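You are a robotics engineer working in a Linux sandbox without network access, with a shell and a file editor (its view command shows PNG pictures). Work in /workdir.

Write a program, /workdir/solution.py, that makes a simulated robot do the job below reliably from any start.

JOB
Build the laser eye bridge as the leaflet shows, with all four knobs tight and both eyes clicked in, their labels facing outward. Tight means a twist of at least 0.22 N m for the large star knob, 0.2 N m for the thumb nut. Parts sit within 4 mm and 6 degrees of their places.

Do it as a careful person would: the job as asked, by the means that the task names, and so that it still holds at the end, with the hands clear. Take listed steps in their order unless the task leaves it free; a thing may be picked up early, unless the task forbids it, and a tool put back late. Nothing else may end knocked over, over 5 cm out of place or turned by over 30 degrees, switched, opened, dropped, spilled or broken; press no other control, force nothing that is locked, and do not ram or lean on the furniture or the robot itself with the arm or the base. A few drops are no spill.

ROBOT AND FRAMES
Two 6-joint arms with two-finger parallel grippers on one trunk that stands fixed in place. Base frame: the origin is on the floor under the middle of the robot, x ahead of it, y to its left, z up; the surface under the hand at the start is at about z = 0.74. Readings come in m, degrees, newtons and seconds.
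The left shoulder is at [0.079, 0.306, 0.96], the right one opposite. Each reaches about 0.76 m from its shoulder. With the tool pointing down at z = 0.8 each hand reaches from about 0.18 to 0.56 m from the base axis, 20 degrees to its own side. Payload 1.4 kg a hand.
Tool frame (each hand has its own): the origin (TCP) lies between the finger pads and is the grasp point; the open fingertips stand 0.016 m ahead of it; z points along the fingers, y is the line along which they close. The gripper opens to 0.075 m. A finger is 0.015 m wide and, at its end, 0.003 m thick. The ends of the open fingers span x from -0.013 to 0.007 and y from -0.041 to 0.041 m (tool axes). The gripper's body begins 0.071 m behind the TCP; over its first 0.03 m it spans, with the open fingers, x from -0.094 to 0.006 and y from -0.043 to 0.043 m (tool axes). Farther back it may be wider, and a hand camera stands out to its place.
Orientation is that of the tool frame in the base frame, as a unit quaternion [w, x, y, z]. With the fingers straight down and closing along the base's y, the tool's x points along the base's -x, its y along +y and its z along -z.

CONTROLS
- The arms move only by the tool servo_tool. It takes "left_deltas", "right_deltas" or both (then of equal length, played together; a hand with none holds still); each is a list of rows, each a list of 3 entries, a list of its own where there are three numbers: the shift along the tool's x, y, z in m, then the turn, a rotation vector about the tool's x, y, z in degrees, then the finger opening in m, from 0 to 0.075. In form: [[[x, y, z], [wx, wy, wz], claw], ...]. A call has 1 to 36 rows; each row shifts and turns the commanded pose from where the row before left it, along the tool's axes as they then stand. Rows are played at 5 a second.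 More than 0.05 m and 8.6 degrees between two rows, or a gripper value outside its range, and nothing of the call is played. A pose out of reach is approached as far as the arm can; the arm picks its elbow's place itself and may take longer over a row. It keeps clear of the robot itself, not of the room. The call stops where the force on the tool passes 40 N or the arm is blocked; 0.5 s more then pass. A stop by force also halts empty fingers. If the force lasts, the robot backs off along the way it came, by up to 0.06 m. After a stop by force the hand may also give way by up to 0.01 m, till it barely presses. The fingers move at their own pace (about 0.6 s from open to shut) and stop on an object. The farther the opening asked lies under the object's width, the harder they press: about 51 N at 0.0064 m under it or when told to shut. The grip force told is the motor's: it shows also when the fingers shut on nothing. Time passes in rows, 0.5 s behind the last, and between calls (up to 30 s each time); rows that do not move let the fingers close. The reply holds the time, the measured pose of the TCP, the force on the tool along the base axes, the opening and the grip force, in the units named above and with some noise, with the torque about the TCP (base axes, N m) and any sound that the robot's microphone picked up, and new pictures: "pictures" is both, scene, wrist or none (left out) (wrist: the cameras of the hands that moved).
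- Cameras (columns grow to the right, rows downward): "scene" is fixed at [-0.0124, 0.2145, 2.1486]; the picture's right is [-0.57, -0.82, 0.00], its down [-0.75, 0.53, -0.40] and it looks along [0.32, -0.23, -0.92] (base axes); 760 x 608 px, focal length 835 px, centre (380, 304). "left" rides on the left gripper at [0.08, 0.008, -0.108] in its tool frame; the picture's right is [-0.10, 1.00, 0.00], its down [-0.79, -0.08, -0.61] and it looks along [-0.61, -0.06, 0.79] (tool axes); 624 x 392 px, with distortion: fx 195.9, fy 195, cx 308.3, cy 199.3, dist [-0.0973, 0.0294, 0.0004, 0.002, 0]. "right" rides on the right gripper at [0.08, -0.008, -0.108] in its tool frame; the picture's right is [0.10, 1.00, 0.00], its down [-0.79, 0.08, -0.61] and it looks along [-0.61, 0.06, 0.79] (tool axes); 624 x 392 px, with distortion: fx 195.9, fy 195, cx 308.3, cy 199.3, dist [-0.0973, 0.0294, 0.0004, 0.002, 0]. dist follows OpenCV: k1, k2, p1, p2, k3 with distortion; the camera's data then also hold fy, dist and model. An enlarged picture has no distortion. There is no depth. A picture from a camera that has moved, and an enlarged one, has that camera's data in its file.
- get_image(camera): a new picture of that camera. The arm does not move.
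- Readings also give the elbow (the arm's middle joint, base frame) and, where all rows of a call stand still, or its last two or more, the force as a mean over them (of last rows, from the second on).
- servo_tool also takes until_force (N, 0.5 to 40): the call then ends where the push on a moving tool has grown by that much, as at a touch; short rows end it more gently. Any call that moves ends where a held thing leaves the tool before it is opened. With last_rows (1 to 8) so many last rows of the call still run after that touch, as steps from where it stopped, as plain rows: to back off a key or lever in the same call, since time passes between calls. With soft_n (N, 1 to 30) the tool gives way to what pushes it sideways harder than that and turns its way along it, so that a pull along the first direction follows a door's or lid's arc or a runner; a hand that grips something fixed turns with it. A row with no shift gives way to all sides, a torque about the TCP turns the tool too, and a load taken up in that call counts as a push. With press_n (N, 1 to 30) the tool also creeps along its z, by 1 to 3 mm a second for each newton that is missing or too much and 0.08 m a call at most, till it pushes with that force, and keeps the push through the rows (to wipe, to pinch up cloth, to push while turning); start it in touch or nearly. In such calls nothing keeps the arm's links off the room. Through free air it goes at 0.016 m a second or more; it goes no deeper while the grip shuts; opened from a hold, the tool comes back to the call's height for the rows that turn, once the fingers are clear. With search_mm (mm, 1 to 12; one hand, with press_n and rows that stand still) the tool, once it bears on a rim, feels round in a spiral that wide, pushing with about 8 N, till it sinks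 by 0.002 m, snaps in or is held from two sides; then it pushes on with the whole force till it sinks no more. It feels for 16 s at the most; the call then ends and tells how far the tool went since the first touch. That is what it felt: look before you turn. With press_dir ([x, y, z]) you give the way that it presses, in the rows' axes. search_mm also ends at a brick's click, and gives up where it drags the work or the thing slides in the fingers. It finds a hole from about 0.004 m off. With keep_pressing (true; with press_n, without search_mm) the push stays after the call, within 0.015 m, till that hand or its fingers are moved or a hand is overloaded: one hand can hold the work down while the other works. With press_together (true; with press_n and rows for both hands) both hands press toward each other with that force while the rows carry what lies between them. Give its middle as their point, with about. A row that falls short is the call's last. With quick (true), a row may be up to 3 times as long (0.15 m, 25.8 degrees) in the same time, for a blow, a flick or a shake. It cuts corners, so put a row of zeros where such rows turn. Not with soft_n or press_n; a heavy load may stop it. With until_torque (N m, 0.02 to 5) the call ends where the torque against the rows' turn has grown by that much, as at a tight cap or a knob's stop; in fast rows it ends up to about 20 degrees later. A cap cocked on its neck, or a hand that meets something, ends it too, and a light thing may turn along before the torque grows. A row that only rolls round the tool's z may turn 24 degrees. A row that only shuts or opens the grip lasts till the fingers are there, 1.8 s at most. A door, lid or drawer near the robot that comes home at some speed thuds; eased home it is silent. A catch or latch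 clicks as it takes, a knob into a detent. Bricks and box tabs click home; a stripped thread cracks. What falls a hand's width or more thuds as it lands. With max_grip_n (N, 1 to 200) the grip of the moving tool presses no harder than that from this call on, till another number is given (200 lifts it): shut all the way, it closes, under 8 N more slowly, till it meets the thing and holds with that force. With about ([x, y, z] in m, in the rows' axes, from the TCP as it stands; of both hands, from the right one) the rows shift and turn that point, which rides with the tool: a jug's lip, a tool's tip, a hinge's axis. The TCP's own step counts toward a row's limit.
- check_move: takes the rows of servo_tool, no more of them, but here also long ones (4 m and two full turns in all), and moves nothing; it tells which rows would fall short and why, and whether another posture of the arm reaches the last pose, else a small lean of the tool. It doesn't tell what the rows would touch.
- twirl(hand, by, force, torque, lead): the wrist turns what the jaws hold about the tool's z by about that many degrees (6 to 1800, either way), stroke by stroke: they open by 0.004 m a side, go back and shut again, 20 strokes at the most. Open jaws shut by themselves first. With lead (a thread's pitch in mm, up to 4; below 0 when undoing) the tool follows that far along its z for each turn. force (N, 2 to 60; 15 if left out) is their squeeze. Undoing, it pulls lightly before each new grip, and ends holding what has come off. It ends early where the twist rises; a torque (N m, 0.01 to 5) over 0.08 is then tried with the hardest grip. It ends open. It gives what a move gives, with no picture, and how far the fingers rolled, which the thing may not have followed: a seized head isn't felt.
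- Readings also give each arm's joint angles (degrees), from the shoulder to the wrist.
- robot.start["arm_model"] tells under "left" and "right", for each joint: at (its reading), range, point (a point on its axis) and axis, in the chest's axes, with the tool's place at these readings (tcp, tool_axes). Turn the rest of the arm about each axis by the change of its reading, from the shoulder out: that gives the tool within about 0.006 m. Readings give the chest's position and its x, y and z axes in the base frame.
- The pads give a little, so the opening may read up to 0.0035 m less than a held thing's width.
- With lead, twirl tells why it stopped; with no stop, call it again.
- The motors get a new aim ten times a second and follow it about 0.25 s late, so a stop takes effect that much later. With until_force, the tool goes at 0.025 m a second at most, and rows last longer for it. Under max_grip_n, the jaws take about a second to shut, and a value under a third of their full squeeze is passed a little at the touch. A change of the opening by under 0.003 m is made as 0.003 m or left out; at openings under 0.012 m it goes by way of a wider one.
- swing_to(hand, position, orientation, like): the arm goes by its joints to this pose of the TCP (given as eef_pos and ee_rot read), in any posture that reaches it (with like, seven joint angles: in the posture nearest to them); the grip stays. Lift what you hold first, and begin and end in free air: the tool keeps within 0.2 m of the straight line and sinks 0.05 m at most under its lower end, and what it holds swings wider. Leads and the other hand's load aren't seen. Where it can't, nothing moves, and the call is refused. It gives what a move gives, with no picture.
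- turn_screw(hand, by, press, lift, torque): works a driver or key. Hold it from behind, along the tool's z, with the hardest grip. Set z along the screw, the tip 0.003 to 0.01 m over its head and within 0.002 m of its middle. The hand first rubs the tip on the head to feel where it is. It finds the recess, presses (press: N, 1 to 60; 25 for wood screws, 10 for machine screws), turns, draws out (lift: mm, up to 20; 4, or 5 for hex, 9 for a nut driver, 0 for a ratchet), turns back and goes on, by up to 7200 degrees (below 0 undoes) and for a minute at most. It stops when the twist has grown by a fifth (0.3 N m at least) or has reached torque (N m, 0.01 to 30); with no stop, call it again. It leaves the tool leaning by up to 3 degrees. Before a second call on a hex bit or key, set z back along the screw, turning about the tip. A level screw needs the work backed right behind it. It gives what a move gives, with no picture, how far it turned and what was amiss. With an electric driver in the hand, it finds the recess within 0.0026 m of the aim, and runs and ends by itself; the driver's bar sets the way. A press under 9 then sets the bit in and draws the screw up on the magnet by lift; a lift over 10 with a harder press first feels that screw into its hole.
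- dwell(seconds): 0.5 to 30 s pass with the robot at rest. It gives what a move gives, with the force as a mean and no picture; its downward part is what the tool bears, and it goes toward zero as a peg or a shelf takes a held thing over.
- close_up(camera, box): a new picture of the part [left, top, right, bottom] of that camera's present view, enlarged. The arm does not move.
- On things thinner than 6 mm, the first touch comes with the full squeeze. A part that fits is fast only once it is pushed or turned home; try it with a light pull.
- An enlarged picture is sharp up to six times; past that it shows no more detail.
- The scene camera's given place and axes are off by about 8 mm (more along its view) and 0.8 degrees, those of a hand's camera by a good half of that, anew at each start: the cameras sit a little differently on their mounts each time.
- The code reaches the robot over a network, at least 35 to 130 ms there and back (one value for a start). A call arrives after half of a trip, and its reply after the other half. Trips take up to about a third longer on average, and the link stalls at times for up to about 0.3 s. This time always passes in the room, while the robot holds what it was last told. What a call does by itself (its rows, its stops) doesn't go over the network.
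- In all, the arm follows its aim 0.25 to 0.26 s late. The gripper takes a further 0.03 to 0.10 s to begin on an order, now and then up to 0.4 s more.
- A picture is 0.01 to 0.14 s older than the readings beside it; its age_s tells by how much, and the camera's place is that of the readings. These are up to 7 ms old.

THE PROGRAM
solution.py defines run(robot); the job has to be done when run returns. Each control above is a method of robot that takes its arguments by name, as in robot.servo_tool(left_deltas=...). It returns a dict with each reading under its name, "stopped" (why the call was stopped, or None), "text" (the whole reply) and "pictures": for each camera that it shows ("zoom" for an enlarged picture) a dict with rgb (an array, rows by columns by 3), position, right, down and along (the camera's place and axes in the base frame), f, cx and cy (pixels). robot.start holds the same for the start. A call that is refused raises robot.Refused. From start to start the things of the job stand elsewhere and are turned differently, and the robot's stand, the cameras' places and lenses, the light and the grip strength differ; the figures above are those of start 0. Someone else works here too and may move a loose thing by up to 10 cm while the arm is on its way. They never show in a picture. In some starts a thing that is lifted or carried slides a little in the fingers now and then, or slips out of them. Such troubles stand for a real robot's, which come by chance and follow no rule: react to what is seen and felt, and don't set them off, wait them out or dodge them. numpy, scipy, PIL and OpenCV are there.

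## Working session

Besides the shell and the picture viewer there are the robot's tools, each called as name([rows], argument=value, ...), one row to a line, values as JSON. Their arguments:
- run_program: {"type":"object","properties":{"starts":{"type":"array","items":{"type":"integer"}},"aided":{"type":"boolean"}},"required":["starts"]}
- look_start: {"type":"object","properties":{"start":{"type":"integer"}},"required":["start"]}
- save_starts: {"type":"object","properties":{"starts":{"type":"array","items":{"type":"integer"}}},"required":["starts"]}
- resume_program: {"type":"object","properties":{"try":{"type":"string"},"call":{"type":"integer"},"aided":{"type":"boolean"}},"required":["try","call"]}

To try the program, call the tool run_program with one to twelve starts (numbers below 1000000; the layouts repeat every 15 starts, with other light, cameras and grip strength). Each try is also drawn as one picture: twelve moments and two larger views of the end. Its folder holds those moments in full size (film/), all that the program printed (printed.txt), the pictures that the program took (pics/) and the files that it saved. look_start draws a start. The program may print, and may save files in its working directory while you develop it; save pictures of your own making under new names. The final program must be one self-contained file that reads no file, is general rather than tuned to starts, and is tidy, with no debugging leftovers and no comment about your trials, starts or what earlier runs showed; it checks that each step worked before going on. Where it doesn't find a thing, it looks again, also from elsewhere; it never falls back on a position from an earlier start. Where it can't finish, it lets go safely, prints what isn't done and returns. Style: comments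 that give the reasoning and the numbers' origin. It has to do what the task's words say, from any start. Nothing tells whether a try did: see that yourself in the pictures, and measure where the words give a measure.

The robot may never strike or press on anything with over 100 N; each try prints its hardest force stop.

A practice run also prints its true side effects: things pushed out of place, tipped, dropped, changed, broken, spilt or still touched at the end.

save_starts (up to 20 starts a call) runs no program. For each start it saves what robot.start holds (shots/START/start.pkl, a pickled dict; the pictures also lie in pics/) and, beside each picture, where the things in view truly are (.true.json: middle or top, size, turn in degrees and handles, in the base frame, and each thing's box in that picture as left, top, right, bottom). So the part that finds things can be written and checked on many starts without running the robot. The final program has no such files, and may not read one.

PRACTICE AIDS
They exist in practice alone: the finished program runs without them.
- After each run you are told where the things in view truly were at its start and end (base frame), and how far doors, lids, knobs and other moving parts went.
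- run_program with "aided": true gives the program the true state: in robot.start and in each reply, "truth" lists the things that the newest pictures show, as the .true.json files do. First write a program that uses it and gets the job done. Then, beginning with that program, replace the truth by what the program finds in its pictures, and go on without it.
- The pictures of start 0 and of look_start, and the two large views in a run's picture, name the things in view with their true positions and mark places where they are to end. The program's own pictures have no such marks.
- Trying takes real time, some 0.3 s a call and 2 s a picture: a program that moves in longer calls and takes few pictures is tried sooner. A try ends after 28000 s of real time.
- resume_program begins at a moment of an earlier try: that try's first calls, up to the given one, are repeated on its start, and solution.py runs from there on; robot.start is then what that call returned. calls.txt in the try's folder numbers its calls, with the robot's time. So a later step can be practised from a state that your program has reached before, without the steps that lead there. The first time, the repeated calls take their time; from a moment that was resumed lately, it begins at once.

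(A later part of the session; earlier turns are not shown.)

```bash
cd /workdir && cat dev/build.py && python dev/build.py && wc -l solution.py && cat dev/mk.sh && cat dev/r4.py && cat dev/mis.sh
```

```text
import glob,ast,re,collections,sys
parts=[open(f).read().strip('\n') for f in sorted(glob.glob('/workdir/src/*.py'))]
s='\n\n\n'.join(parts)+'\n'
open(sys.argv[1] if len(sys.argv)>1 else '/workdir/solution.py','w').write(s)
t=ast.parse(s)
use=collections.Counter();defs=[]
for n in ast.walk(t):
    if isinstance(n,ast.Name): (defs.append((n.id,n.lineno)) if isinstance(n.ctx,ast.Store) else use.update([n.id]))
    elif isinstance(n,ast.Attribute): (defs.append((n.attr,n.lineno)) if isinstance(n.ctx,ast.Store) else use.update([n.attr]))
    elif isinstance(n,(ast.FunctionDef,ast.ClassDef)): defs.append((n.name,n.lineno))
print('unused',[d for d in defs if not use[d[0]] and d[0] not in('_','__init__')])
for f in ast.walk(t):
    if isinstance(f,ast.FunctionDef):
        L={n.id for n in ast.walk(f) if isinstance(n,ast.Name) and isinstance(n.ctx,ast.Load)}
        S={n.id for n in ast.walk(f) if isinstance(n,ast.Name) and isinstance(n.ctx,ast.Store)}|{a.arg for a in f.args.args}
        if S-L-{'_'}: print('local',f.name,S-L-{'_'})
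for f in sorted(glob.glob('/workdir/src/*.py')):
    for i,l in enumerate(open(f),1):
        if len(l.rstrip('\n'))>120 or l.rstrip('\n')!=l.rstrip(): print(f[13:15],i,l.rstrip())
print(len(s.splitlines()),'lines')
unused []
2907 lines
2907 solution.py
#!/bin/bash
# usage: [UPTO=n] mk.sh dev/rX.py [checkpoint file]; builds /workdir/solution.py from src + dev hooks
cd /workdir; cat src/*.py dev/hooks.py dev/log.py "$1" > solution.py; echo "UPTO=${UPTO:-14}" >> solution.py
[ -n "$2" ] && echo "STATE='$(base64 -w0 $2)'" >> solution.py
python -c "import solution"
def run(robot):
    job=None
    try:
        job=begin(robot);Dev.v=2
        for seat in job.seats[:UPTO]:
            if seat.done: continue
            if seat is job.seats[1]: job.persist(job.bring_forward,12)
            if not job.persist(lambda:job.advance(seat),24): break
    except Exception: oops()
    if job:
        checkpoint(job,'end');sys.stdout.write('done %d\n'%sum(s.done for s in job.seats))
        try: job.persist(job.stand_clear,12)
        except Exception: oops()
#!/bin/bash
# mishaps per run
for d in /workdir/runs/$1*; do echo "== ${d##*/} $(tail -1 $d/printed.txt)"; grep -E "PRINT|STOPPED|EXTRA|SIGHT|ASIDE|picked False|scan [a-z]+ [-+]|Error|GiveUp" $d/log.txt | grep -v "torque grew\|raise \|EXTRA {.stops\|picked False" | sed -E 's/^\[([0-9]+) (c[0-9]+) [0-9]+s\] +/\2 /; s/PRINT Step not done, as //; s/; trying again.//; s/; the commanded.*//; s/ +/ /g; s/in hand pinch//' | awk -v from=${2:-75} '{c=substr($1,2)+0; if(c>0&&c<from)next; k=$0; sub(/^c[0-9]+ /,"",k); if(k==p){n++}else{if(p!="")print l (n>1?" x" n:""); l=substr($0,1,150);p=k;n=1}} END{print l (n>1?" x" n:"")}'; done
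```

```bash
cd /workdir && diff -r src_run054 src | head -300
```

```text
diff -r src_run054/30_things.py src/30_things.py
320c320,321
<            + both_ways([((0, y, 8), UP, 16, 0.3) for y in (-4, 4)])
---
>            + both_ways([((0, y, 8), UP, 16, 0.3) for y in (-4, 4)]                      # for a bar on its side
>                        + [((STUD_X, y, BAR_TOP + 11), X, 8, 2) for y in (-3, 3)])
diff -r src_run054/60_plan.py src/60_plan.py
9a10
> PULL = 7 * MM                   # and led up this far to try it; much more would lift the post from its socket
58c59,60
<             motions += [about((base @ self.local)[:3, 3], turn(2, -FIRST_TURN * share)) for share in (0.5, 1)]
---
>             turned = about((base @ self.local)[:3, 3], turn(2, -FIRST_TURN * np.array([0.5, 1])))
>             motions += [*turned, shift(z=self.depth + PULL) @ turned[1]]
165c167,168
<         """All ways to lie steadily on the table, and the perches, which leave room for a finger to open below."""
---
>         """All ways to lie steadily on the table, and the perches, which leave room for a finger to open below.
>         A strip that has fallen on its face can only be turned over by standing it on its end."""
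167c170,171
<         for final, tilts in ((False, kind.steady_rests), (True, self.perches())):
---
>         rests = kind.rests if kind is STRIP and self.thing.T[2, 2] < -0.9 else kind.steady_rests
>         for final, tilts in ((False, rests), (True, self.perches())):
diff -r src_run054/70_hand.py src/70_hand.py
40c40
<     def votes(self, thing, T, view):
---
>     def votes(self, thing, T, view, strictness=1.):
50c50
<                 votes[index] += 1 if (inside - beside) @ mark.tint > mark.least else -1
---
>                 votes[index] += 1 if (inside - beside) @ mark.tint > strictness * mark.least else -1
diff -r src_run054/75_join.py src/75_join.py
10d9
< PULL = 7 * MM                   # how far a knob is led up to try it; much more would lift the post from its socket
52c51
<         if self.votes(thing, arm.tool @ arm.in_hand, views[0])[0] < 0:
---
>         if self.votes(thing, arm.tool @ arm.in_hand, views[0], 0.6)[0] < 0:         # the hand's shadow dulls a marking
100,101c99,103
<         arm.aim = arm.links
<         arm.line(shift(z=way) @ arm.tool, 0.15, free=False, rest=2)
---
>         arm.aim, goal = arm.links, shift(z=way) @ arm.tool
>         if min(room(arm.true.links(goal)), room(arm.links)) < -2 * DEG:
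>             arm.nudge(-way * arm.dip(np.eye(4)), np.linspace(0, 1, 5)[1:], free=False, rest=2)
>         else:
>             arm.line(goal, 0.15, free=False, rest=2)
105c107
<         start = arm.tool
---
>         start, links = arm.tool, arm.links
112c114
<             arm.line(start, 0.15, free=False)
---
>             arm.drive(arm.paced([arm.aim, links], 0.15), free=False)
```

```bash
cd /workdir && cp solution.py clean_before055.py && cp -r src src_run055 && dev/mk.sh dev/r4.py && tail -3 solution.py
```

```text
        try: job.persist(job.stand_clear,12)
        except Exception: oops()
UPTO=14
```

run_program(starts=[117,118,119,120,121,122,123,124,125,126,127,128])

```text
start 117: the program ran to its end; ended at 225 s after 132 calls; force stops 0; side effects: none; picture: runs/055_start117/film.png
truly, at the start (base frame, m): cross bar middle [0.651, -0.1, 0.754], turned -88.0 degrees; bridge post middle [0.63, 0.42, 0.823], turned -90.0 degrees; height spacer middle [0.485, 0.391, 0.749], turned -124.0 degrees; sensor hanger middle [0.478, -0.082, 0.769], turned -64.0 degrees; bridge post middle [0.63, 0.36, 0.823], turned -90.0 degrees; height spacer middle [0.461, 0.556, 0.749], turned 80.0 degrees; sensor hanger middle [0.38, -0.042, 0.769], turned 68.0 degrees; reflector strip middle [0.428, -0.408, 0.748], turned -2.0 degrees; large star knob middle [0.422, 0.172, 0.753], turned 52.0 degrees; thumb nut middle [0.346, 0.298, 0.753], turned 131.0 degrees; laser eye middle [0.378, 0.049, 0.748], turned -42.0 degrees; large star knob middle [0.559, 0.234, 0.753], turned -39.0 degrees; thumb nut middle [0.639, 0.227, 0.753], turned -53.0 degrees; laser eye middle [0.605, 0.133, 0.748], turned -82.0 degrees
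truly, at the end (base frame, m): cross bar middle [0.651, -0.1, 0.754], turned -88.0 degrees; bridge post middle [0.63, 0.42, 0.823], turned -90.0 degrees; height spacer middle [0.485, 0.391, 0.749], turned -124.0 degrees; sensor hanger middle [0.478, -0.082, 0.769], turned -64.0 degrees; bridge post middle [0.63, 0.36, 0.823], turned -90.0 degrees; height spacer middle [0.461, 0.556, 0.749], turned 80.0 degrees; sensor hanger middle [0.38, -0.042, 0.769], turned 68.0 degrees; reflector strip middle [0.322, -0.195, 0.748], turned -59.0 degrees; large star knob middle [0.422, 0.172, 0.753], turned 52.0 degrees; thumb nut middle [0.346, 0.298, 0.753], turned 131.0 degrees; laser eye middle [0.378, 0.049, 0.748], turned -42.0 degrees; large star knob middle [0.559, 0.234, 0.753], turned -39.0 degrees; thumb nut middle [0.639, 0.227, 0.753], turned -53.0 degrees; laser eye middle [0.605, 0.133, 0.748], turned -82.0 degrees
TypeError: _() takes 5 positional arguments but 6 were given
done 0

start 118: the program ran to its end; ended at 222 s after 111 calls; force stops 0; side effects: none; picture: runs/055_start118/film.png
truly, at the start (base frame, m): cross bar middle [0.634, -0.228, 0.754], turned -89.0 degrees; bridge post middle [0.63, 0.32, 0.823], turned -90.0 degrees; height spacer middle [0.601, 0.162, 0.749], turned -167.0 degrees; sensor hanger middle [0.497, -0.222, 0.769], turned 19.0 degrees; bridge post middle [0.63, 0.26, 0.823], turned -90.0 degrees; height spacer middle [0.433, 0.337, 0.749], turned -29.0 degrees; sensor hanger middle [0.261, -0.061, 0.769], turned 78.0 degrees; reflector strip middle [0.625, -0.472, 0.748], turned -82.0 degrees; large star knob middle [0.395, 0.028, 0.753], turned -26.0 degrees; thumb nut middle [0.512, 0.171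, 0.753], turned -177.0 degrees; laser eye middle [0.536, -0.344, 0.748], turned 106.0 degrees; large star knob middle [0.597, 0.036, 0.753], turned 136.0 degrees; thumb nut middle [0.36, 0.122, 0.753], turned 29.0 degrees; laser eye middle [0.346, -0.286, 0.748], turned -85.0 degrees
truly, at the end (base frame, m): cross bar middle [0.634, -0.228, 0.754], turned -89.0 degrees; bridge post middle [0.63, 0.32, 0.823], turned -90.0 degrees; height spacer middle [0.601, 0.162, 0.749], turned -167.0 degrees; sensor hanger middle [0.497, -0.222, 0.769], turned 19.0 degrees; bridge post middle [0.63, 0.26, 0.823], turned -90.0 degrees; height spacer middle [0.433, 0.337, 0.749], turned -29.0 degrees; sensor hanger middle [0.261, -0.061, 0.769], turned 78.0 degrees; reflector strip middle [0.35, -0.16, 0.748], turned 100.0 degrees; large star knob middle [0.395, 0.028, 0.753], turned -26.0 degrees; thumb nut middle [0.512, 0.171, 0.753], turned -177.0 degrees; laser eye middle [0.536, -0.344, 0.748], turned 106.0 degrees; large star knob middle [0.597, 0.036, 0.753], turned 136.0 degrees; thumb nut middle [0.36, 0.122, 0.753], turned 29.0 degrees; laser eye middle [0.346, -0.286, 0.748], turned -85.0 degrees
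TypeError: _() takes 5 positional arguments but 6 were given
done 0

start 119: the program ran to its end; ended at 222 s after 112 calls; force stops 0; side effects: none; picture: runs/055_start119/film.png
truly, at the start (base frame, m): cross bar middle [0.66, -0.146, 0.754], turned 75.0 degrees; bridge post middle [0.63, 0.22, 0.823], turned -90.0 degrees; height spacer middle [0.379, -0.112, 0.749], turned 121.0 degrees; sensor hanger middle [0.411, -0.263, 0.769], turned -25.0 degrees; bridge post middle [0.63, 0.16, 0.823], turned -90.0 degrees; height spacer middle [0.586, 0.073, 0.749], turned 58.0 degrees; sensor hanger middle [0.396, -0.353, 0.769], turned -38.0 degrees; reflector strip middle [0.709, -0.538, 0.748], turned -50.0 degrees; large star knob middle [0.355, 0.193, 0.753], turned -133.0 degrees; thumb nut middle [0.563, -0.03, 0.753], turned -134.0 degrees; laser eye middle [0.371, -0.174, 0.748], turned -95.0 degrees; large star knob middle [0.285, -0.041, 0.753], turned 89.0 degrees; thumb nut middle [0.561, 0.27, 0.753], turned 133.0 degrees; laser eye middle [0.455, -0.554, 0.748], turned 95.0 degrees
truly, at the end (base frame, m): cross bar middle [0.66, -0.146, 0.754], turned 75.0 degrees; bridge post middle [0.63, 0.22, 0.823], turned -90.0 degrees; height spacer middle [0.379, -0.112, 0.749], turned 121.0 degrees; sensor hanger middle [0.411, -0.263, 0.769], turned -25.0 degrees; bridge post middle [0.63, 0.16, 0.823], turned -90.0 degrees; height spacer middle [0.586, 0.073, 0.749], turned 58.0 degrees; sensor hanger middle [0.396, -0.353, 0.769], turned -38.0 degrees; reflector strip middle [0.311, 0.08, 0.748], turned 100.0 degrees; large star knob middle [0.355, 0.193, 0.753], turned -133.0 degrees; thumb nut middle [0.563, -0.03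, 0.753], turned -134.0 degrees; laser eye middle [0.371, -0.174, 0.748], turned -95.0 degrees; large star knob middle [0.285, -0.041, 0.753], turned 89.0 degrees; thumb nut middle [0.561, 0.27, 0.753], turned 133.0 degrees; laser eye middle [0.455, -0.554, 0.748], turned 95.0 degrees
TypeError: _() takes 5 positional arguments but 6 were given
done 0

start 120: the program ran to its end; ended at 215 s after 115 calls; force stops 0; side effects: none; picture: runs/055_start120/film.png
truly, at the start (base frame, m): cross bar middle [0.665, -0.28, 0.754], turned -100.0 degrees; bridge post middle [0.63, 0.22, 0.823], turned -90.0 degrees; height spacer middle [0.45, 0.337, 0.749], turned -55.0 degrees; sensor hanger middle [0.31, -0.345, 0.769], turned -74.0 degrees; bridge post middle [0.63, 0.16, 0.823], turned -90.0 degrees; height spacer middle [0.31, 0.256, 0.749], turned -21.0 degrees; sensor hanger middle [0.319, -0.466, 0.769], turned -38.0 degrees; reflector strip middle [0.45, -0.437, 0.748], turned -104.0 degrees; large star knob middle [0.672, 0.023, 0.753], turned 63.0 degrees; thumb nut middle [0.553, 0.244, 0.753], turned -95.0 degrees; laser eye middle [0.558, -0.557, 0.748], turned -10.0 degrees; large star knob middle [0.461, 0.251, 0.753], turned 108.0 degrees; thumb nut middle [0.309, 0.096, 0.753], turned -121.0 degrees; laser eye middle [0.414, -0.272, 0.748], turned -101.0 degrees
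truly, at the end (base frame, m): cross bar middle [0.665, -0.28, 0.754], turned -100.0 degrees; bridge post middle [0.63, 0.22, 0.823], turned -90.0 degrees; height spacer middle [0.45, 0.337, 0.749], turned -55.0 degrees; sensor hanger middle [0.31, -0.345, 0.769], turned -74.0 degrees; bridge post middle [0.63, 0.16, 0.823], turned -90.0 degrees; height spacer middle [0.31, 0.256, 0.749], turned -21.0 degrees; sensor hanger middle [0.319, -0.466, 0.769], turned -38.0 degrees; reflector strip middle [0.471, -0.416, 0.748], turned 161.0 degrees; large star knob middle [0.672, 0.023, 0.753], turned 63.0 degrees; thumb nut middle [0.553, 0.244, 0.753], turned -95.0 degrees; laser eye middle [0.558, -0.557, 0.748], turned -10.0 degrees; large star knob middle [0.461, 0.251, 0.753], turned 108.0 degrees; thumb nut middle [0.309, 0.096, 0.753], turned -121.0 degrees; laser eye middle [0.414, -0.272, 0.748], turned -101.0 degrees
TypeError: _() takes 5 positional arguments but 6 were given
done 0

start 121: the program ran to its end; ended at 229 s after 112 calls; force stops 0; side effects: none; picture: runs/055_start121/film.png
truly, at the start (base frame, m): cross bar middle [0.523, -0.354, 0.754], turned -1.0 degrees; bridge post middle [0.63, 0.32, 0.823], turned -90.0 degrees; height spacer middle [0.587, 0.391, 0.749], turned -44.0 degrees; sensor hanger middle [0.442, -0.227, 0.769], turned -179.0 degrees; bridge post middle [0.63, 0.26, 0.823], turned -90.0 degrees; height spacer middle [0.734, 0.27, 0.749], turned 52.0 degrees; sensor hanger middle [0.353, -0.022, 0.769], turned 118.0 degrees; reflector strip middle [0.713, -0.452, 0.748], turned -174.0 degrees; large star knob middle [0.425, -0.02, 0.753], turned -99.0 degrees; thumb nut middle [0.434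, 0.263, 0.753], turned -108.0 degrees; laser eye middle [0.36, -0.243, 0.748], turned 156.0 degrees; large star knob middle [0.349, 0.432, 0.753], turned -78.0 degrees; thumb nut middle [0.581, 0.16, 0.753], turned -92.0 degrees; laser eye middle [0.598, -0.122, 0.748], turned 33.0 degrees
truly, at the end (base frame, m): cross bar middle [0.523, -0.354, 0.754], turned -1.0 degrees; bridge post middle [0.63, 0.32, 0.823], turned -90.0 degrees; height spacer middle [0.587, 0.391, 0.749], turned -44.0 degrees; sensor hanger middle [0.442, -0.227, 0.769], turned -179.0 degrees; bridge post middle [0.63, 0.26, 0.823], turned -90.0 degrees; height spacer middle [0.734, 0.27, 0.749], turned 52.0 degrees; sensor hanger middle [0.353, -0.022, 0.769], turned 118.0 degrees; reflector strip middle [0.313, 0.141, 0.748], turned -120.0 degrees; large star knob middle [0.425, -0.02, 0.753], turned -99.0 degrees; thumb nut middle [0.434, 0.263, 0.753], turned -108.0 degrees; laser eye middle [0.36, -0.243, 0.748], turned 156.0 degrees; large star knob middle [0.349, 0.432, 0.753], turned -78.0 degrees; thumb nut middle [0.581, 0.16, 0.753], turned -92.0 degrees; laser eye middle [0.598, -0.122, 0.748], turned 33.0 degrees
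TypeError: _() takes 5 positional arguments but 6 were given
done 0

start 122: the program ran to its end; ended at 215 s after 109 calls; force stops 0; side effects: none; picture: runs/055_start122/film.png
truly, at the start (base frame, m): cross bar middle [0.675, -0.198, 0.754], turned 86.0 degrees; bridge post middle [0.63, 0.32, 0.823], turned -90.0 degrees; height spacer middle [0.357, 0.082, 0.749], turned -174.0 degrees; sensor hanger middle [0.536, -0.247, 0.769], turned -32.0 degrees; bridge post middle [0.63, 0.26, 0.823], turned -90.0 degrees; height spacer middle [0.604, 0.416, 0.749], turned 30.0 degrees; sensor hanger middle [0.564, -0.13, 0.769], turned 123.0 degrees; reflector strip middle [0.389, -0.473, 0.748], turned 136.0 degrees; large star knob middle [0.486, 0.276, 0.753], turned -149.0 degrees; thumb nut middle [0.432, 0.082, 0.753], turned 0.0 degrees; laser eye middle [0.237, -0.171, 0.748], turned 25.0 degrees; large star knob middle [0.535, 0.358, 0.753], turned -169.0 degrees; thumb nut middle [0.562, 0.231, 0.753], turned 74.0 degrees; laser eye middle [0.356, -0.147, 0.748], turned 157.0 degrees
truly, at the end (base frame, m): cross bar middle [0.675, -0.198, 0.754], turned 86.0 degrees; bridge post middle [0.63, 0.32, 0.823], turned -90.0 degrees; height spacer middle [0.357, 0.082, 0.749], turned -174.0 degrees; sensor hanger middle [0.536, -0.247, 0.769], turned -32.0 degrees; bridge post middle [0.63, 0.26, 0.823], turned -90.0 degrees; height spacer middle [0.604, 0.416, 0.749], turned 30.0 degrees; sensor hanger middle [0.564, -0.13, 0.769], turned 123.0 degrees; reflector strip middle [0.47, -0.458, 0.748], turned 160.0 degrees; large star knob middle [0.486, 0.276, 0.753], turned -149.0 degrees; thumb nut middle [0.432, 0.082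, 0.753], turned 0.0 degrees; laser eye middle [0.237, -0.171, 0.748], turned 25.0 degrees; large star knob middle [0.535, 0.358, 0.753], turned -169.0 degrees; thumb nut middle [0.562, 0.231, 0.753], turned 74.0 degrees; laser eye middle [0.356, -0.147, 0.748], turned 157.0 degrees
TypeError: _() takes 5 positional arguments but 6 were given
done 0

start 123: the program ran to its end; ended at 190 s after 106 calls; force stops 0; side effects: none; picture: runs/055_start123/film.png
truly, at the start (base frame, m): cross bar middle [0.628, -0.046, 0.754], turned 86.0 degrees; bridge post middle [0.63, 0.37, 0.823], turned -90.0 degrees; height spacer middle [0.396, 0.048, 0.749], turned 169.0 degrees; sensor hanger middle [0.735, -0.189, 0.769], turned 142.0 degrees; bridge post middle [0.63, 0.31, 0.823], turned -90.0 degrees; height spacer middle [0.531, 0.45, 0.749], turned -49.0 degrees; sensor hanger middle [0.421, -0.384, 0.769], turned 2.0 degrees; reflector strip middle [0.52, -0.203, 0.748], turned 162.0 degrees; large star knob middle [0.438, 0.19, 0.753], turned 134.0 degrees; thumb nut middle [0.373, 0.35, 0.753], turned -90.0 degrees; laser eye middle [0.622, -0.456, 0.748], turned -18.0 degrees; large star knob middle [0.607, 0.185, 0.753], turned 132.0 degrees; thumb nut middle [0.372, 0.395, 0.753], turned 167.0 degrees; laser eye middle [0.516, -0.415, 0.748], turned 144.0 degrees
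truly, at the end (base frame, m): cross bar middle [0.628, -0.046, 0.754], turned 86.0 degrees; bridge post middle [0.63, 0.37, 0.823], turned -90.0 degrees; height spacer middle [0.396, 0.048, 0.749], turned 169.0 degrees; sensor hanger middle [0.735, -0.189, 0.769], turned 142.0 degrees; bridge post middle [0.63, 0.31, 0.823], turned -90.0 degrees; height spacer middle [0.531, 0.45, 0.749], turned -49.0 degrees; sensor hanger middle [0.421, -0.384, 0.769], turned 2.0 degrees; reflector strip middle [0.311, -0.081, 0.748], turned -60.0 degrees; large star knob middle [0.438, 0.19, 0.753], turned 134.0 degrees; thumb nut middle [0.373, 0.35, 0.753], turned -90.0 degrees; laser eye middle [0.622, -0.456, 0.748], turned -18.0 degrees; large star knob middle [0.607, 0.185, 0.753], turned 132.0 degrees; thumb nut middle [0.372, 0.395, 0.753], turned 167.0 degrees; laser eye middle [0.516, -0.415, 0.748], turned 144.0 degrees
TypeError: _() takes 5 positional arguments but 6 were given
done 0

start 124: the program ran to its end; ended at 246 s after 134 calls; force stops 0; side effects: none; picture: runs/055_start124/film.png
truly, at the start (base frame, m): cross bar middle [0.616, -0.102, 0.754], turned 83.0 degrees; bridge post middle [0.63, 0.32, 0.823], turned -90.0 degrees; height spacer middle [0.563, 0.277, 0.749], turned 45.0 degrees; sensor hanger middle [0.419, -0.14, 0.769], turned -75.0 degrees; bridge post middle [0.63, 0.26, 0.823], turned -90.0 degrees; height spacer middle [0.564, 0.164, 0.749], turned 34.0 degrees; sensor hanger middle [0.432, -0.324, 0.769], turned -168.0 degrees; reflector strip middle [0.328, -0.421, 0.748], turned -14.0 degrees; large star knob middle [0.339, 0.06, 0.753], turned -18.0 degrees; thumb nut middle [0.471, 0.47,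 0.753], turned -156.0 degrees; laser eye middle [0.582, -0.392, 0.748], turned -98.0 degrees; large star knob middle [0.567, 0.081, 0.753], turned 12.0 degrees; thumb nut middle [0.398, 0.384, 0.753], turned 160.0 degrees; laser eye middle [0.704, -0.262, 0.748], turned 173.0 degrees
truly, at the end (base frame, m): cross bar middle [0.616, -0.102, 0.754], turned 83.0 degrees; bridge post middle [0.63, 0.32, 0.823], turned -90.0 degrees; height spacer middle [0.563, 0.277, 0.749], turned 45.0 degrees; sensor hanger middle [0.419, -0.14, 0.769], turned -75.0 degrees; bridge post middle [0.63, 0.26, 0.823], turned -90.0 degrees; height spacer middle [0.564, 0.164, 0.749], turned 34.0 degrees; sensor hanger middle [0.432, -0.324, 0.769], turned -168.0 degrees; reflector strip middle [0.296, -0.062, 0.748], turned 100.0 degrees; large star knob middle [0.339, 0.06, 0.753], turned -18.0 degrees; thumb nut middle [0.471, 0.47, 0.753], turned -156.0 degrees; laser eye middle [0.582, -0.392, 0.748], turned -98.0 degrees; large star knob middle [0.567, 0.081, 0.753], turned 12.0 degrees; thumb nut middle [0.398, 0.384, 0.753], turned 160.0 degrees; laser eye middle [0.704, -0.262, 0.748], turned 173.0 degrees
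TypeError: _() takes 5 positional arguments but 6 were given
done 0

start 125: the program ran to its end; ended at 219 s after 130 calls; force stops 0; side effects: none; picture: runs/055_start125/film.png
truly, at the start (base frame, m): cross bar middle [0.619, -0.218, 0.754], turned -67.0 degrees; bridge post middle [0.63, 0.42, 0.823], turned -90.0 degrees; height spacer middle [0.574, 0.131, 0.749], turned -69.0 degrees; sensor hanger middle [0.583, -0.406, 0.769], turned -148.0 degrees; bridge post middle [0.63, 0.36, 0.823], turned -90.0 degrees; height spacer middle [0.276, 0.366, 0.749], turned 129.0 degrees; sensor hanger middle [0.262, 0.053, 0.769], turned 70.0 degrees; reflector strip middle [0.436, -0.24, 0.748], turned 176.0 degrees; large star knob middle [0.583, 0.275, 0.753], turned 101.0 degrees; thumb nut middle [0.624, 0.223, 0.753], turned 16.0 degrees; laser eye middle [0.342, -0.061, 0.748], turned 79.0 degrees; large star knob middle [0.418, 0.556, 0.753], turned -55.0 degrees; thumb nut middle [0.555, 0.34, 0.753], turned -128.0 degrees; laser eye middle [0.395, -0.173, 0.748], turned -107.0 degrees
truly, at the end (base frame, m): cross bar middle [0.619, -0.218, 0.754], turned -67.0 degrees; bridge post middle [0.63, 0.42, 0.823], turned -90.0 degrees; height spacer middle [0.574, 0.131, 0.749], turned -69.0 degrees; sensor hanger middle [0.583, -0.406, 0.769], turned -148.0 degrees; bridge post middle [0.63, 0.36, 0.823], turned -90.0 degrees; height spacer middle [0.276, 0.366, 0.749], turned 129.0 degrees; sensor hanger middle [0.262, 0.053, 0.769], turned 70.0 degrees; reflector strip middle [0.43, 0.406, 0.748], turned -20.0 degrees; large star knob middle [0.583, 0.275, 0.753], turned 101.0 degrees; thumb nut middle [0.624, 0.223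, 0.753], turned 16.0 degrees; laser eye middle [0.342, -0.061, 0.748], turned 79.0 degrees; large star knob middle [0.418, 0.556, 0.753], turned -55.0 degrees; thumb nut middle [0.555, 0.34, 0.753], turned -128.0 degrees; laser eye middle [0.395, -0.173, 0.748], turned -107.0 degrees
TypeError: _() takes 5 positional arguments but 6 were given
done 0

start 126: the program ran to its end; ended at 240 s after 133 calls; force stops 0; side effects: none; picture: runs/055_start126/film.png
truly, at the start (base frame, m): cross bar middle [0.619, -0.233, 0.754], turned -87.0 degrees; bridge post middle [0.63, 0.27, 0.823], turned -90.0 degrees; height spacer middle [0.408, -0.043, 0.749], turned 44.0 degrees; sensor hanger middle [0.756, -0.32, 0.769], turned -125.0 degrees; bridge post middle [0.63, 0.21, 0.823], turned -90.0 degrees; height spacer middle [0.672, 0.084, 0.749], turned 17.0 degrees; sensor hanger middle [0.362, -0.464, 0.769], turned -42.0 degrees; reflector strip middle [0.675, -0.447, 0.748], turned -81.0 degrees; large star knob middle [0.436, 0.423, 0.753], turned 68.0 degrees; thumb nut middle [0.283, 0.147, 0.753], turned 177.0 degrees; laser eye middle [0.47, -0.495, 0.748], turned 70.0 degrees; large star knob middle [0.597, 0.076, 0.753], turned 16.0 degrees; thumb nut middle [0.551, 0.28, 0.753], turned -154.0 degrees; laser eye middle [0.545, -0.31, 0.748], turned -12.0 degrees
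truly, at the end (base frame, m): cross bar middle [0.619, -0.233, 0.754], turned -87.0 degrees; bridge post middle [0.63, 0.27, 0.823], turned -90.0 degrees; height spacer middle [0.408, -0.043, 0.749], turned 44.0 degrees; sensor hanger middle [0.756, -0.32, 0.769], turned -125.0 degrees; bridge post middle [0.63, 0.21, 0.823], turned -90.0 degrees; height spacer middle [0.672, 0.084, 0.749], turned 17.0 degrees; sensor hanger middle [0.362, -0.464, 0.769], turned -42.0 degrees; reflector strip middle [0.29, 0.02, 0.748], turned 80.0 degrees; large star knob middle [0.436, 0.423, 0.753], turned 68.0 degrees; thumb nut middle [0.283, 0.147, 0.753], turned 177.0 degrees; laser eye middle [0.47, -0.495, 0.748], turned 70.0 degrees; large star knob middle [0.597, 0.076, 0.753], turned 16.0 degrees; thumb nut middle [0.551, 0.28, 0.753], turned -154.0 degrees; laser eye middle [0.545, -0.31, 0.748], turned -12.0 degrees
TypeError: _() takes 5 positional arguments but 6 were given
done 0

start 127: the program ran to its end; ended at 253 s after 137 calls; force stops 0; side effects: none; picture: runs/055_start127/film.png
truly, at the start (base frame, m): cross bar middle [0.626, -0.08, 0.754], turned 75.0 degrees; bridge post middle [0.63, 0.27, 0.823], turned -90.0 degrees; height spacer middle [0.552, 0.299, 0.749], turned -128.0 degrees; sensor hanger middle [0.442, -0.122, 0.769], turned -86.0 degrees; bridge post middle [0.63, 0.21, 0.823], turned -90.0 degrees; height spacer middle [0.343, 0.282, 0.749], turned -56.0 degrees; sensor hanger middle [0.602, -0.322, 0.769], turned -30.0 degrees; reflector strip middle [0.338, -0.34, 0.748], turned 55.0 degrees; large star knob middle [0.419, 0.047, 0.753], turned 86.0 degrees; thumb nut middle [0.627, 0.343, 0.753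], turned -20.0 degrees; laser eye middle [0.371, -0.228, 0.748], turned 122.0 degrees; large star knob middle [0.421, 0.218, 0.753], turned 2.0 degrees; thumb nut middle [0.476, 0.34, 0.753], turned 88.0 degrees; laser eye middle [0.534, -0.424, 0.748], turned 47.0 degrees
truly, at the end (base frame, m): cross bar middle [0.626, -0.08, 0.754], turned 75.0 degrees; bridge post middle [0.63, 0.27, 0.823], turned -90.0 degrees; height spacer middle [0.552, 0.299, 0.749], turned -128.0 degrees; sensor hanger middle [0.414, -0.464, 0.769], turned -140.0 degrees; bridge post middle [0.63, 0.21, 0.823], turned -90.0 degrees; height spacer middle [0.343, 0.282, 0.749], turned -56.0 degrees; sensor hanger middle [0.602, -0.322, 0.769], turned -30.0 degrees; reflector strip middle [0.449, -0.318, 0.748], turned -60.0 degrees; large star knob middle [0.419, 0.047, 0.753], turned 86.0 degrees; thumb nut middle [0.627, 0.343, 0.753], turned -20.0 degrees; laser eye middle [0.371, -0.228, 0.748], turned 122.0 degrees; large star knob middle [0.421, 0.218, 0.753], turned 2.0 degrees; thumb nut middle [0.476, 0.34, 0.753], turned 88.0 degrees; laser eye middle [0.534, -0.424, 0.748], turned 47.0 degrees
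TypeError: _() takes 5 positional arguments but 6 were given
done 0

start 128: the program ran to its end; ended at 204 s after 108 calls; force stops 0; side effects: none; picture: runs/055_start128/film.png
truly, at the start (base frame, m): cross bar middle [0.345, 0.086, 0.754], turned -84.0 degrees; bridge post middle [0.63, 0.42, 0.823], turned -90.0 degrees; height spacer middle [0.564, 0.223, 0.749], turned 147.0 degrees; sensor hanger middle [0.489, -0.425, 0.769], turned -51.0 degrees; bridge post middle [0.63, 0.36, 0.823], turned -90.0 degrees; height spacer middle [0.679, 0.275, 0.749], turned 72.0 degrees; sensor hanger middle [0.455, -0.103, 0.769], turned -22.0 degrees; reflector strip middle [0.443, -0.286, 0.748], turned 69.0 degrees; large star knob middle [0.426, 0.11, 0.753], turned -17.0 degrees; thumb nut middle [0.525, 0.43, 0.753], turned -111.0 degrees; laser eye middle [0.762, -0.323, 0.748], turned -75.0 degrees; large star knob middle [0.579, 0.173, 0.753], turned 83.0 degrees; thumb nut middle [0.741, 0.272, 0.753], turned 42.0 degrees; laser eye middle [0.556, -0.092, 0.748], turned -113.0 degrees
truly, at the end (base frame, m): cross bar middle [0.345, 0.086, 0.754], turned -84.0 degrees; bridge post middle [0.63, 0.42, 0.823], turned -90.0 degrees; height spacer middle [0.564, 0.223, 0.749], turned 147.0 degrees; sensor hanger middle [0.489, -0.425, 0.769], turned -51.0 degrees; bridge post middle [0.63, 0.36, 0.823], turned -90.0 degrees; height spacer middle [0.679, 0.275, 0.749], turned 72.0 degrees; sensor hanger middle [0.455, -0.103, 0.769], turned -22.0 degrees; reflector strip middle [0.324, -0.211, 0.748], turned -59.0 degrees; large star knob middle [0.426, 0.11, 0.753], turned -17.0 degrees; thumb nut middle [0.525, 0.43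, 0.753], turned -111.0 degrees; laser eye middle [0.762, -0.323, 0.748], turned -75.0 degrees; large star knob middle [0.579, 0.173, 0.753], turned 83.0 degrees; thumb nut middle [0.741, 0.272, 0.753], turned 42.0 degrees; laser eye middle [0.556, -0.092, 0.748], turned -113.0 degrees
TypeError: _() takes 5 positional arguments but 6 were given
done 0
```

```bash
cd /workdir && grep -n -B8 -A3 "TypeError" runs/055_start117/log.txt | cut -c1-200 | tail -30; grep -n -A8 "votes" dev/log.py dev/hooks.py | cut -c1-220; grep -n "^@\|^def " dev/log.py | cut -c1-150 | head -90
```

```text
113-  File "solution.py", line 3007, in _
114-    h=f(self,arm,seat,copy,*a);m=frame(p=seat.marks.mean(0));log('  measure: part-home',ds(difference(arm.tool@arm.in_hand@m,h@m)),'depth %.1f'%(seat.depth/MM),'seat-nominal',ds(difference(h@m,sel
115-  File "solution.py", line 2368, in measure
116-    if self.votes(thing, arm.tool @ arm.in_hand, views[0], 0.6)[0] < 0:         # the hand's shadow dulls a marking
117-       ~~~~~~~~~~^^^^^^^^^^^^^^^^^^^^^^^^^^^^^^^^^^^^^^^^^^^^^^
118-  File "solution.py", line 2931, in <lambda>
119-    h=lambda *a,**k:g(f,*a,**k)
120-                    ~^^^^^^^^^^
121:TypeError: _() takes 5 positional arguments but 6 were given
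122-[199 c119 337s] === checkpoint 119 end
123-[203 c121 339s]    line  err [-0.35 0.32 0.25 | 0.09 0.16 0.01] F [0.5, -0.6, -2.3] sag [-0.09 -0.26 -0.14 -0.02  0.02 -0.  ]
124-[203 c121 345s] PUT reflector strip (310.0 -200.0 740.0 | -60.0 0.0 0.0)
dev/log.py:48:    self.votes(seat.thing,T,self.bench.look(arm,place(T,EYE.corners),.02));self.gauge(arm,seat);seat.thing.T=T
dev/log.py-49-_feel=Joining.feel
dev/log.py-50-def _(arm,seat,home):
dev/log.py-51-    T=arm.tool;_feel(arm,seat,home);log('  feel',ds(difference(arm.tool@arm.in_hand,T@arm.in_hand)))
dev/log.py-52-Joining.feel=staticmethod(_)
dev/log.py-53-@wrap(Joining,'caught')
dev/log.py-54-def _(f,self,arm,seat):
dev/log.py-55-    r=f(self,arm,seat);log('  CAUGHT',r);return r
dev/log.py:56:@wrap(Handling,'votes')
dev/log.py-57-def _(f,self,th,T,view):
dev/log.py-58-    r=f(self,th,T,view)
dev/log.py-59-    if th.kind.markings:
dev/log.py:60:        n=snap(view,[(th.kind.shape,T)],'votes %s'%r);c=[]
dev/log.py-61-        for pose in T@th.kind.flips:
dev/log.py-62-            for m in th.kind.markings:
dev/log.py-63-                P=place(pose,m.points);ok=(view.shows(P)&(unit(view.T[:3,3]-P)@pose[:3,:3]@m.normal>.3)).all(0)
dev/log.py-64-                if ok.mean()>.3: a,b=np.log(view.sample(view.project(P[:,ok])[0]).mean(1)+5);c.append('%.2f/%.2f'%((a-b)@m.tint,m.least))
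dev/log.py:65:        log('  votes',th.kind.name,r,*c,'pic',n)
dev/log.py-66-    return r
dev/log.py-67-@wrap(Survey,'scan')
dev/log.py-68-def _(f,self,cam,*a,**k):
dev/log.py-69-    old=list(self.bench.things);f(self,cam,*a,**k);new=self.bench.things
dev/log.py-70-    log('  scan',cam.name,*['-%s %s'%(t.kind.name,(t.middle/MM).round()) for t in old if t not in new],*['+%s %s up%s'%(t.kind.name,(t.middle/MM).round(),t.T[2,:3].round(1)) for t in new if t not in old])
dev/log.py-71-@wrap(Arm,'bear_down')
dev/log.py-72-def _(f,self,tools,force,*a,**k):
dev/log.py-73-    r=f(self,tools,force,*a,**k);log('   bear %.1f'%np.max(force),'err',ds(difference(self.tool,tools[-1])),'F',self.reply[self.name+'_contact_force'],'tw',self.twist,'w %.1f'%(self.width/MM),r or '');retur
2:@wrap(globals(),'steady_fit')
3:def _(f,shape,T,views,sigma,**k):
10:@wrap(Arm,'settle')
11:def _(f,self,goal,tol,point=np.eye(4),**k):
13:@wrap(Arm,'line')
14:def _(f,self,T,*a,**k):
16:@wrap(Arm,'grip')
17:def _(f,self,o,**k):
20:@wrap(Bench,'go')
21:def _(f,self,arm,goal,*a,**k):
24:@wrap(Handling,'pick')
25:def _(f,self,th,c):
28:@wrap(Handling,'put_down')
29:def _(f,self,arm,T):
31:@wrap(Joining,'measure')
32:def _(f,self,arm,seat,copy,*a):
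34:@wrap(Joining,'gauge')
35:def _(f,self,arm,seat):
37:@wrap(Handling,'sight')
38:def _(f,self,cam,th,*a):
42:@wrap(Handling,'set_aside')
43:def _(f,self,arm):
45:@wrap(Fastening,'press_home')
46:def _(f,self,seat):
50:def _(arm,seat,home):
53:@wrap(Joining,'caught')
54:def _(f,self,arm,seat):
56:@wrap(Handling,'votes')
57:def _(f,self,th,T,view):
67:@wrap(Survey,'scan')
68:def _(f,self,cam,*a,**k):
71:@wrap(Arm,'bear_down')
72:def _(f,self,tools,force,*a,**k):
74:@wrap(Fastening,'wrench')
75:def _(f,self,th):
77:def truth(arm):
82:@wrap(Job,'advance')
83:def _(f,self,seat):
86:def print(*a,**k):
89:def begin(robot):
94:@wrap(Arm,'take')
95:def _(f,self,reply,*a):
```

```bash
cd /workdir && sed -i 's/^def _(f,self,th,T,view):/def _(f,self,th,T,view,*a):/; s/    r=f(self,th,T,view)$/    r=f(self,th,T,view,*a)/' dev/log.py && sed -n 56,59p dev/log.py && dev/mk.sh dev/r4.py
```

```text
@wrap(Handling,'votes')
def _(f,self,th,T,view,*a):
    r=f(self,th,T,view,*a)
    if th.kind.markings:
```

run_program(starts=[117,118])

```text
start 117: the program ran to its end; ended at 2496 s after 1480 calls; force stops 0; side effects: none; picture: runs/056_start117/film.png
truly, at the start (base frame, m): cross bar middle [0.651, -0.1, 0.754], turned -88.0 degrees; bridge post middle [0.63, 0.42, 0.823], turned -90.0 degrees; height spacer middle [0.485, 0.391, 0.749], turned -124.0 degrees; sensor hanger middle [0.478, -0.082, 0.769], turned -64.0 degrees; bridge post middle [0.63, 0.36, 0.823], turned -90.0 degrees; height spacer middle [0.461, 0.556, 0.749], turned 80.0 degrees; sensor hanger middle [0.38, -0.042, 0.769], turned 68.0 degrees; reflector strip middle [0.428, -0.408, 0.748], turned -2.0 degrees; large star knob middle [0.422, 0.172, 0.753], turned 52.0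 degrees; thumb nut middle [0.346, 0.298, 0.753], turned 131.0 degrees; laser eye middle [0.378, 0.049, 0.748], turned -42.0 degrees; large star knob middle [0.559, 0.234, 0.753], turned -39.0 degrees; thumb nut middle [0.639, 0.227, 0.753], turned -53.0 degrees; laser eye middle [0.605, 0.133, 0.748], turned -82.0 degrees
truly, at the end (base frame, m): cross bar middle [0.505, 0.099, 0.893], turned 90.0 degrees; bridge post middle [0.505, 0.225, 0.827], turned -91.0 degrees; height spacer middle [0.506, 0.224, 0.87], turned -153.0 degrees; sensor hanger middle [0.493, 0.145, 0.87], turned -90.0 degrees; bridge post middle [0.505, -0.025, 0.827], turned 180.0 degrees; height spacer middle [0.504, -0.026, 0.87], turned -21.0 degrees; sensor hanger middle [0.493, 0.054, 0.87], turned -90.0 degrees; reflector strip middle [0.483, 0.1, 0.756], turned -90.0 degrees; large star knob middle [0.505, -0.025, 0.908], turned 60.0 degrees; thumb nut middle [0.505, 0.144, 0.912], turned -175.0 degrees; laser eye middle [0.482, 0.054, 0.87], turned -90.0 degrees; large star knob middle [0.505, 0.225, 0.908], turned -38.0 degrees; thumb nut middle [0.505, 0.054, 0.912], turned -73.0 degrees; laser eye middle [0.482, 0.145, 0.87], turned -90.0 degrees
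solution.py:2931: UserWarning: Gimbal lock detected. Setting third angle to zero since it is not possible to uniquely determine all angles.
  h=lambda *a,**k:g(f,*a,**k)
done 14

start 118: the program ran to its end; ended at 2266 s after 1350 calls; force stops 0; side effects: none; picture: runs/056_start118/film.png
truly, at the start (base frame, m): cross bar middle [0.634, -0.228, 0.754], turned -89.0 degrees; bridge post middle [0.63, 0.32, 0.823], turned -90.0 degrees; height spacer middle [0.601, 0.162, 0.749], turned -167.0 degrees; sensor hanger middle [0.497, -0.222, 0.769], turned 19.0 degrees; bridge post middle [0.63, 0.26, 0.823], turned -90.0 degrees; height spacer middle [0.433, 0.337, 0.749], turned -29.0 degrees; sensor hanger middle [0.261, -0.061, 0.769], turned 78.0 degrees; reflector strip middle [0.625, -0.472, 0.748], turned -82.0 degrees; large star knob middle [0.395, 0.028, 0.753], turned -26.0 degrees; thumb nut middle [0.512, 0.171, 0.753], turned -177.0 degrees; laser eye middle [0.536, -0.344, 0.748], turned 106.0 degrees; large star knob middle [0.597, 0.036, 0.753], turned 136.0 degrees; thumb nut middle [0.36, 0.122, 0.753], turned 29.0 degrees; laser eye middle [0.346, -0.286, 0.748], turned -85.0 degrees
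truly, at the end (base frame, m): cross bar middle [0.505, -0.001, 0.893], turned -90.0 degrees; bridge post middle [0.505, -0.125, 0.827], turned -91.0 degrees; height spacer middle [0.505, -0.125, 0.87], turned -150.0 degrees; sensor hanger middle [0.494, -0.046, 0.87], turned -90.0 degrees; bridge post middle [0.505, 0.125, 0.827], turned -91.0 degrees; height spacer middle [0.504, 0.125, 0.87], turned -104.0 degrees; sensor hanger middle [0.493, 0.045, 0.87], turned -90.0 degrees; reflector strip middle [0.483, 0.0, 0.756], turned 90.0 degrees; large star knob middle [0.505, -0.125, 0.908], turned -71.0 degrees; thumb nut middle [0.505, 0.044, 0.912], turned -128.0 degrees; laser eye middle [0.482, 0.045, 0.87], turned -90.0 degrees; large star knob middle [0.505, 0.125, 0.908], turned 170.0 degrees; thumb nut middle [0.505, -0.046, 0.912], turned 7.0 degrees; laser eye middle [0.482, -0.046, 0.87], turned -90.0 degrees
done 14
```

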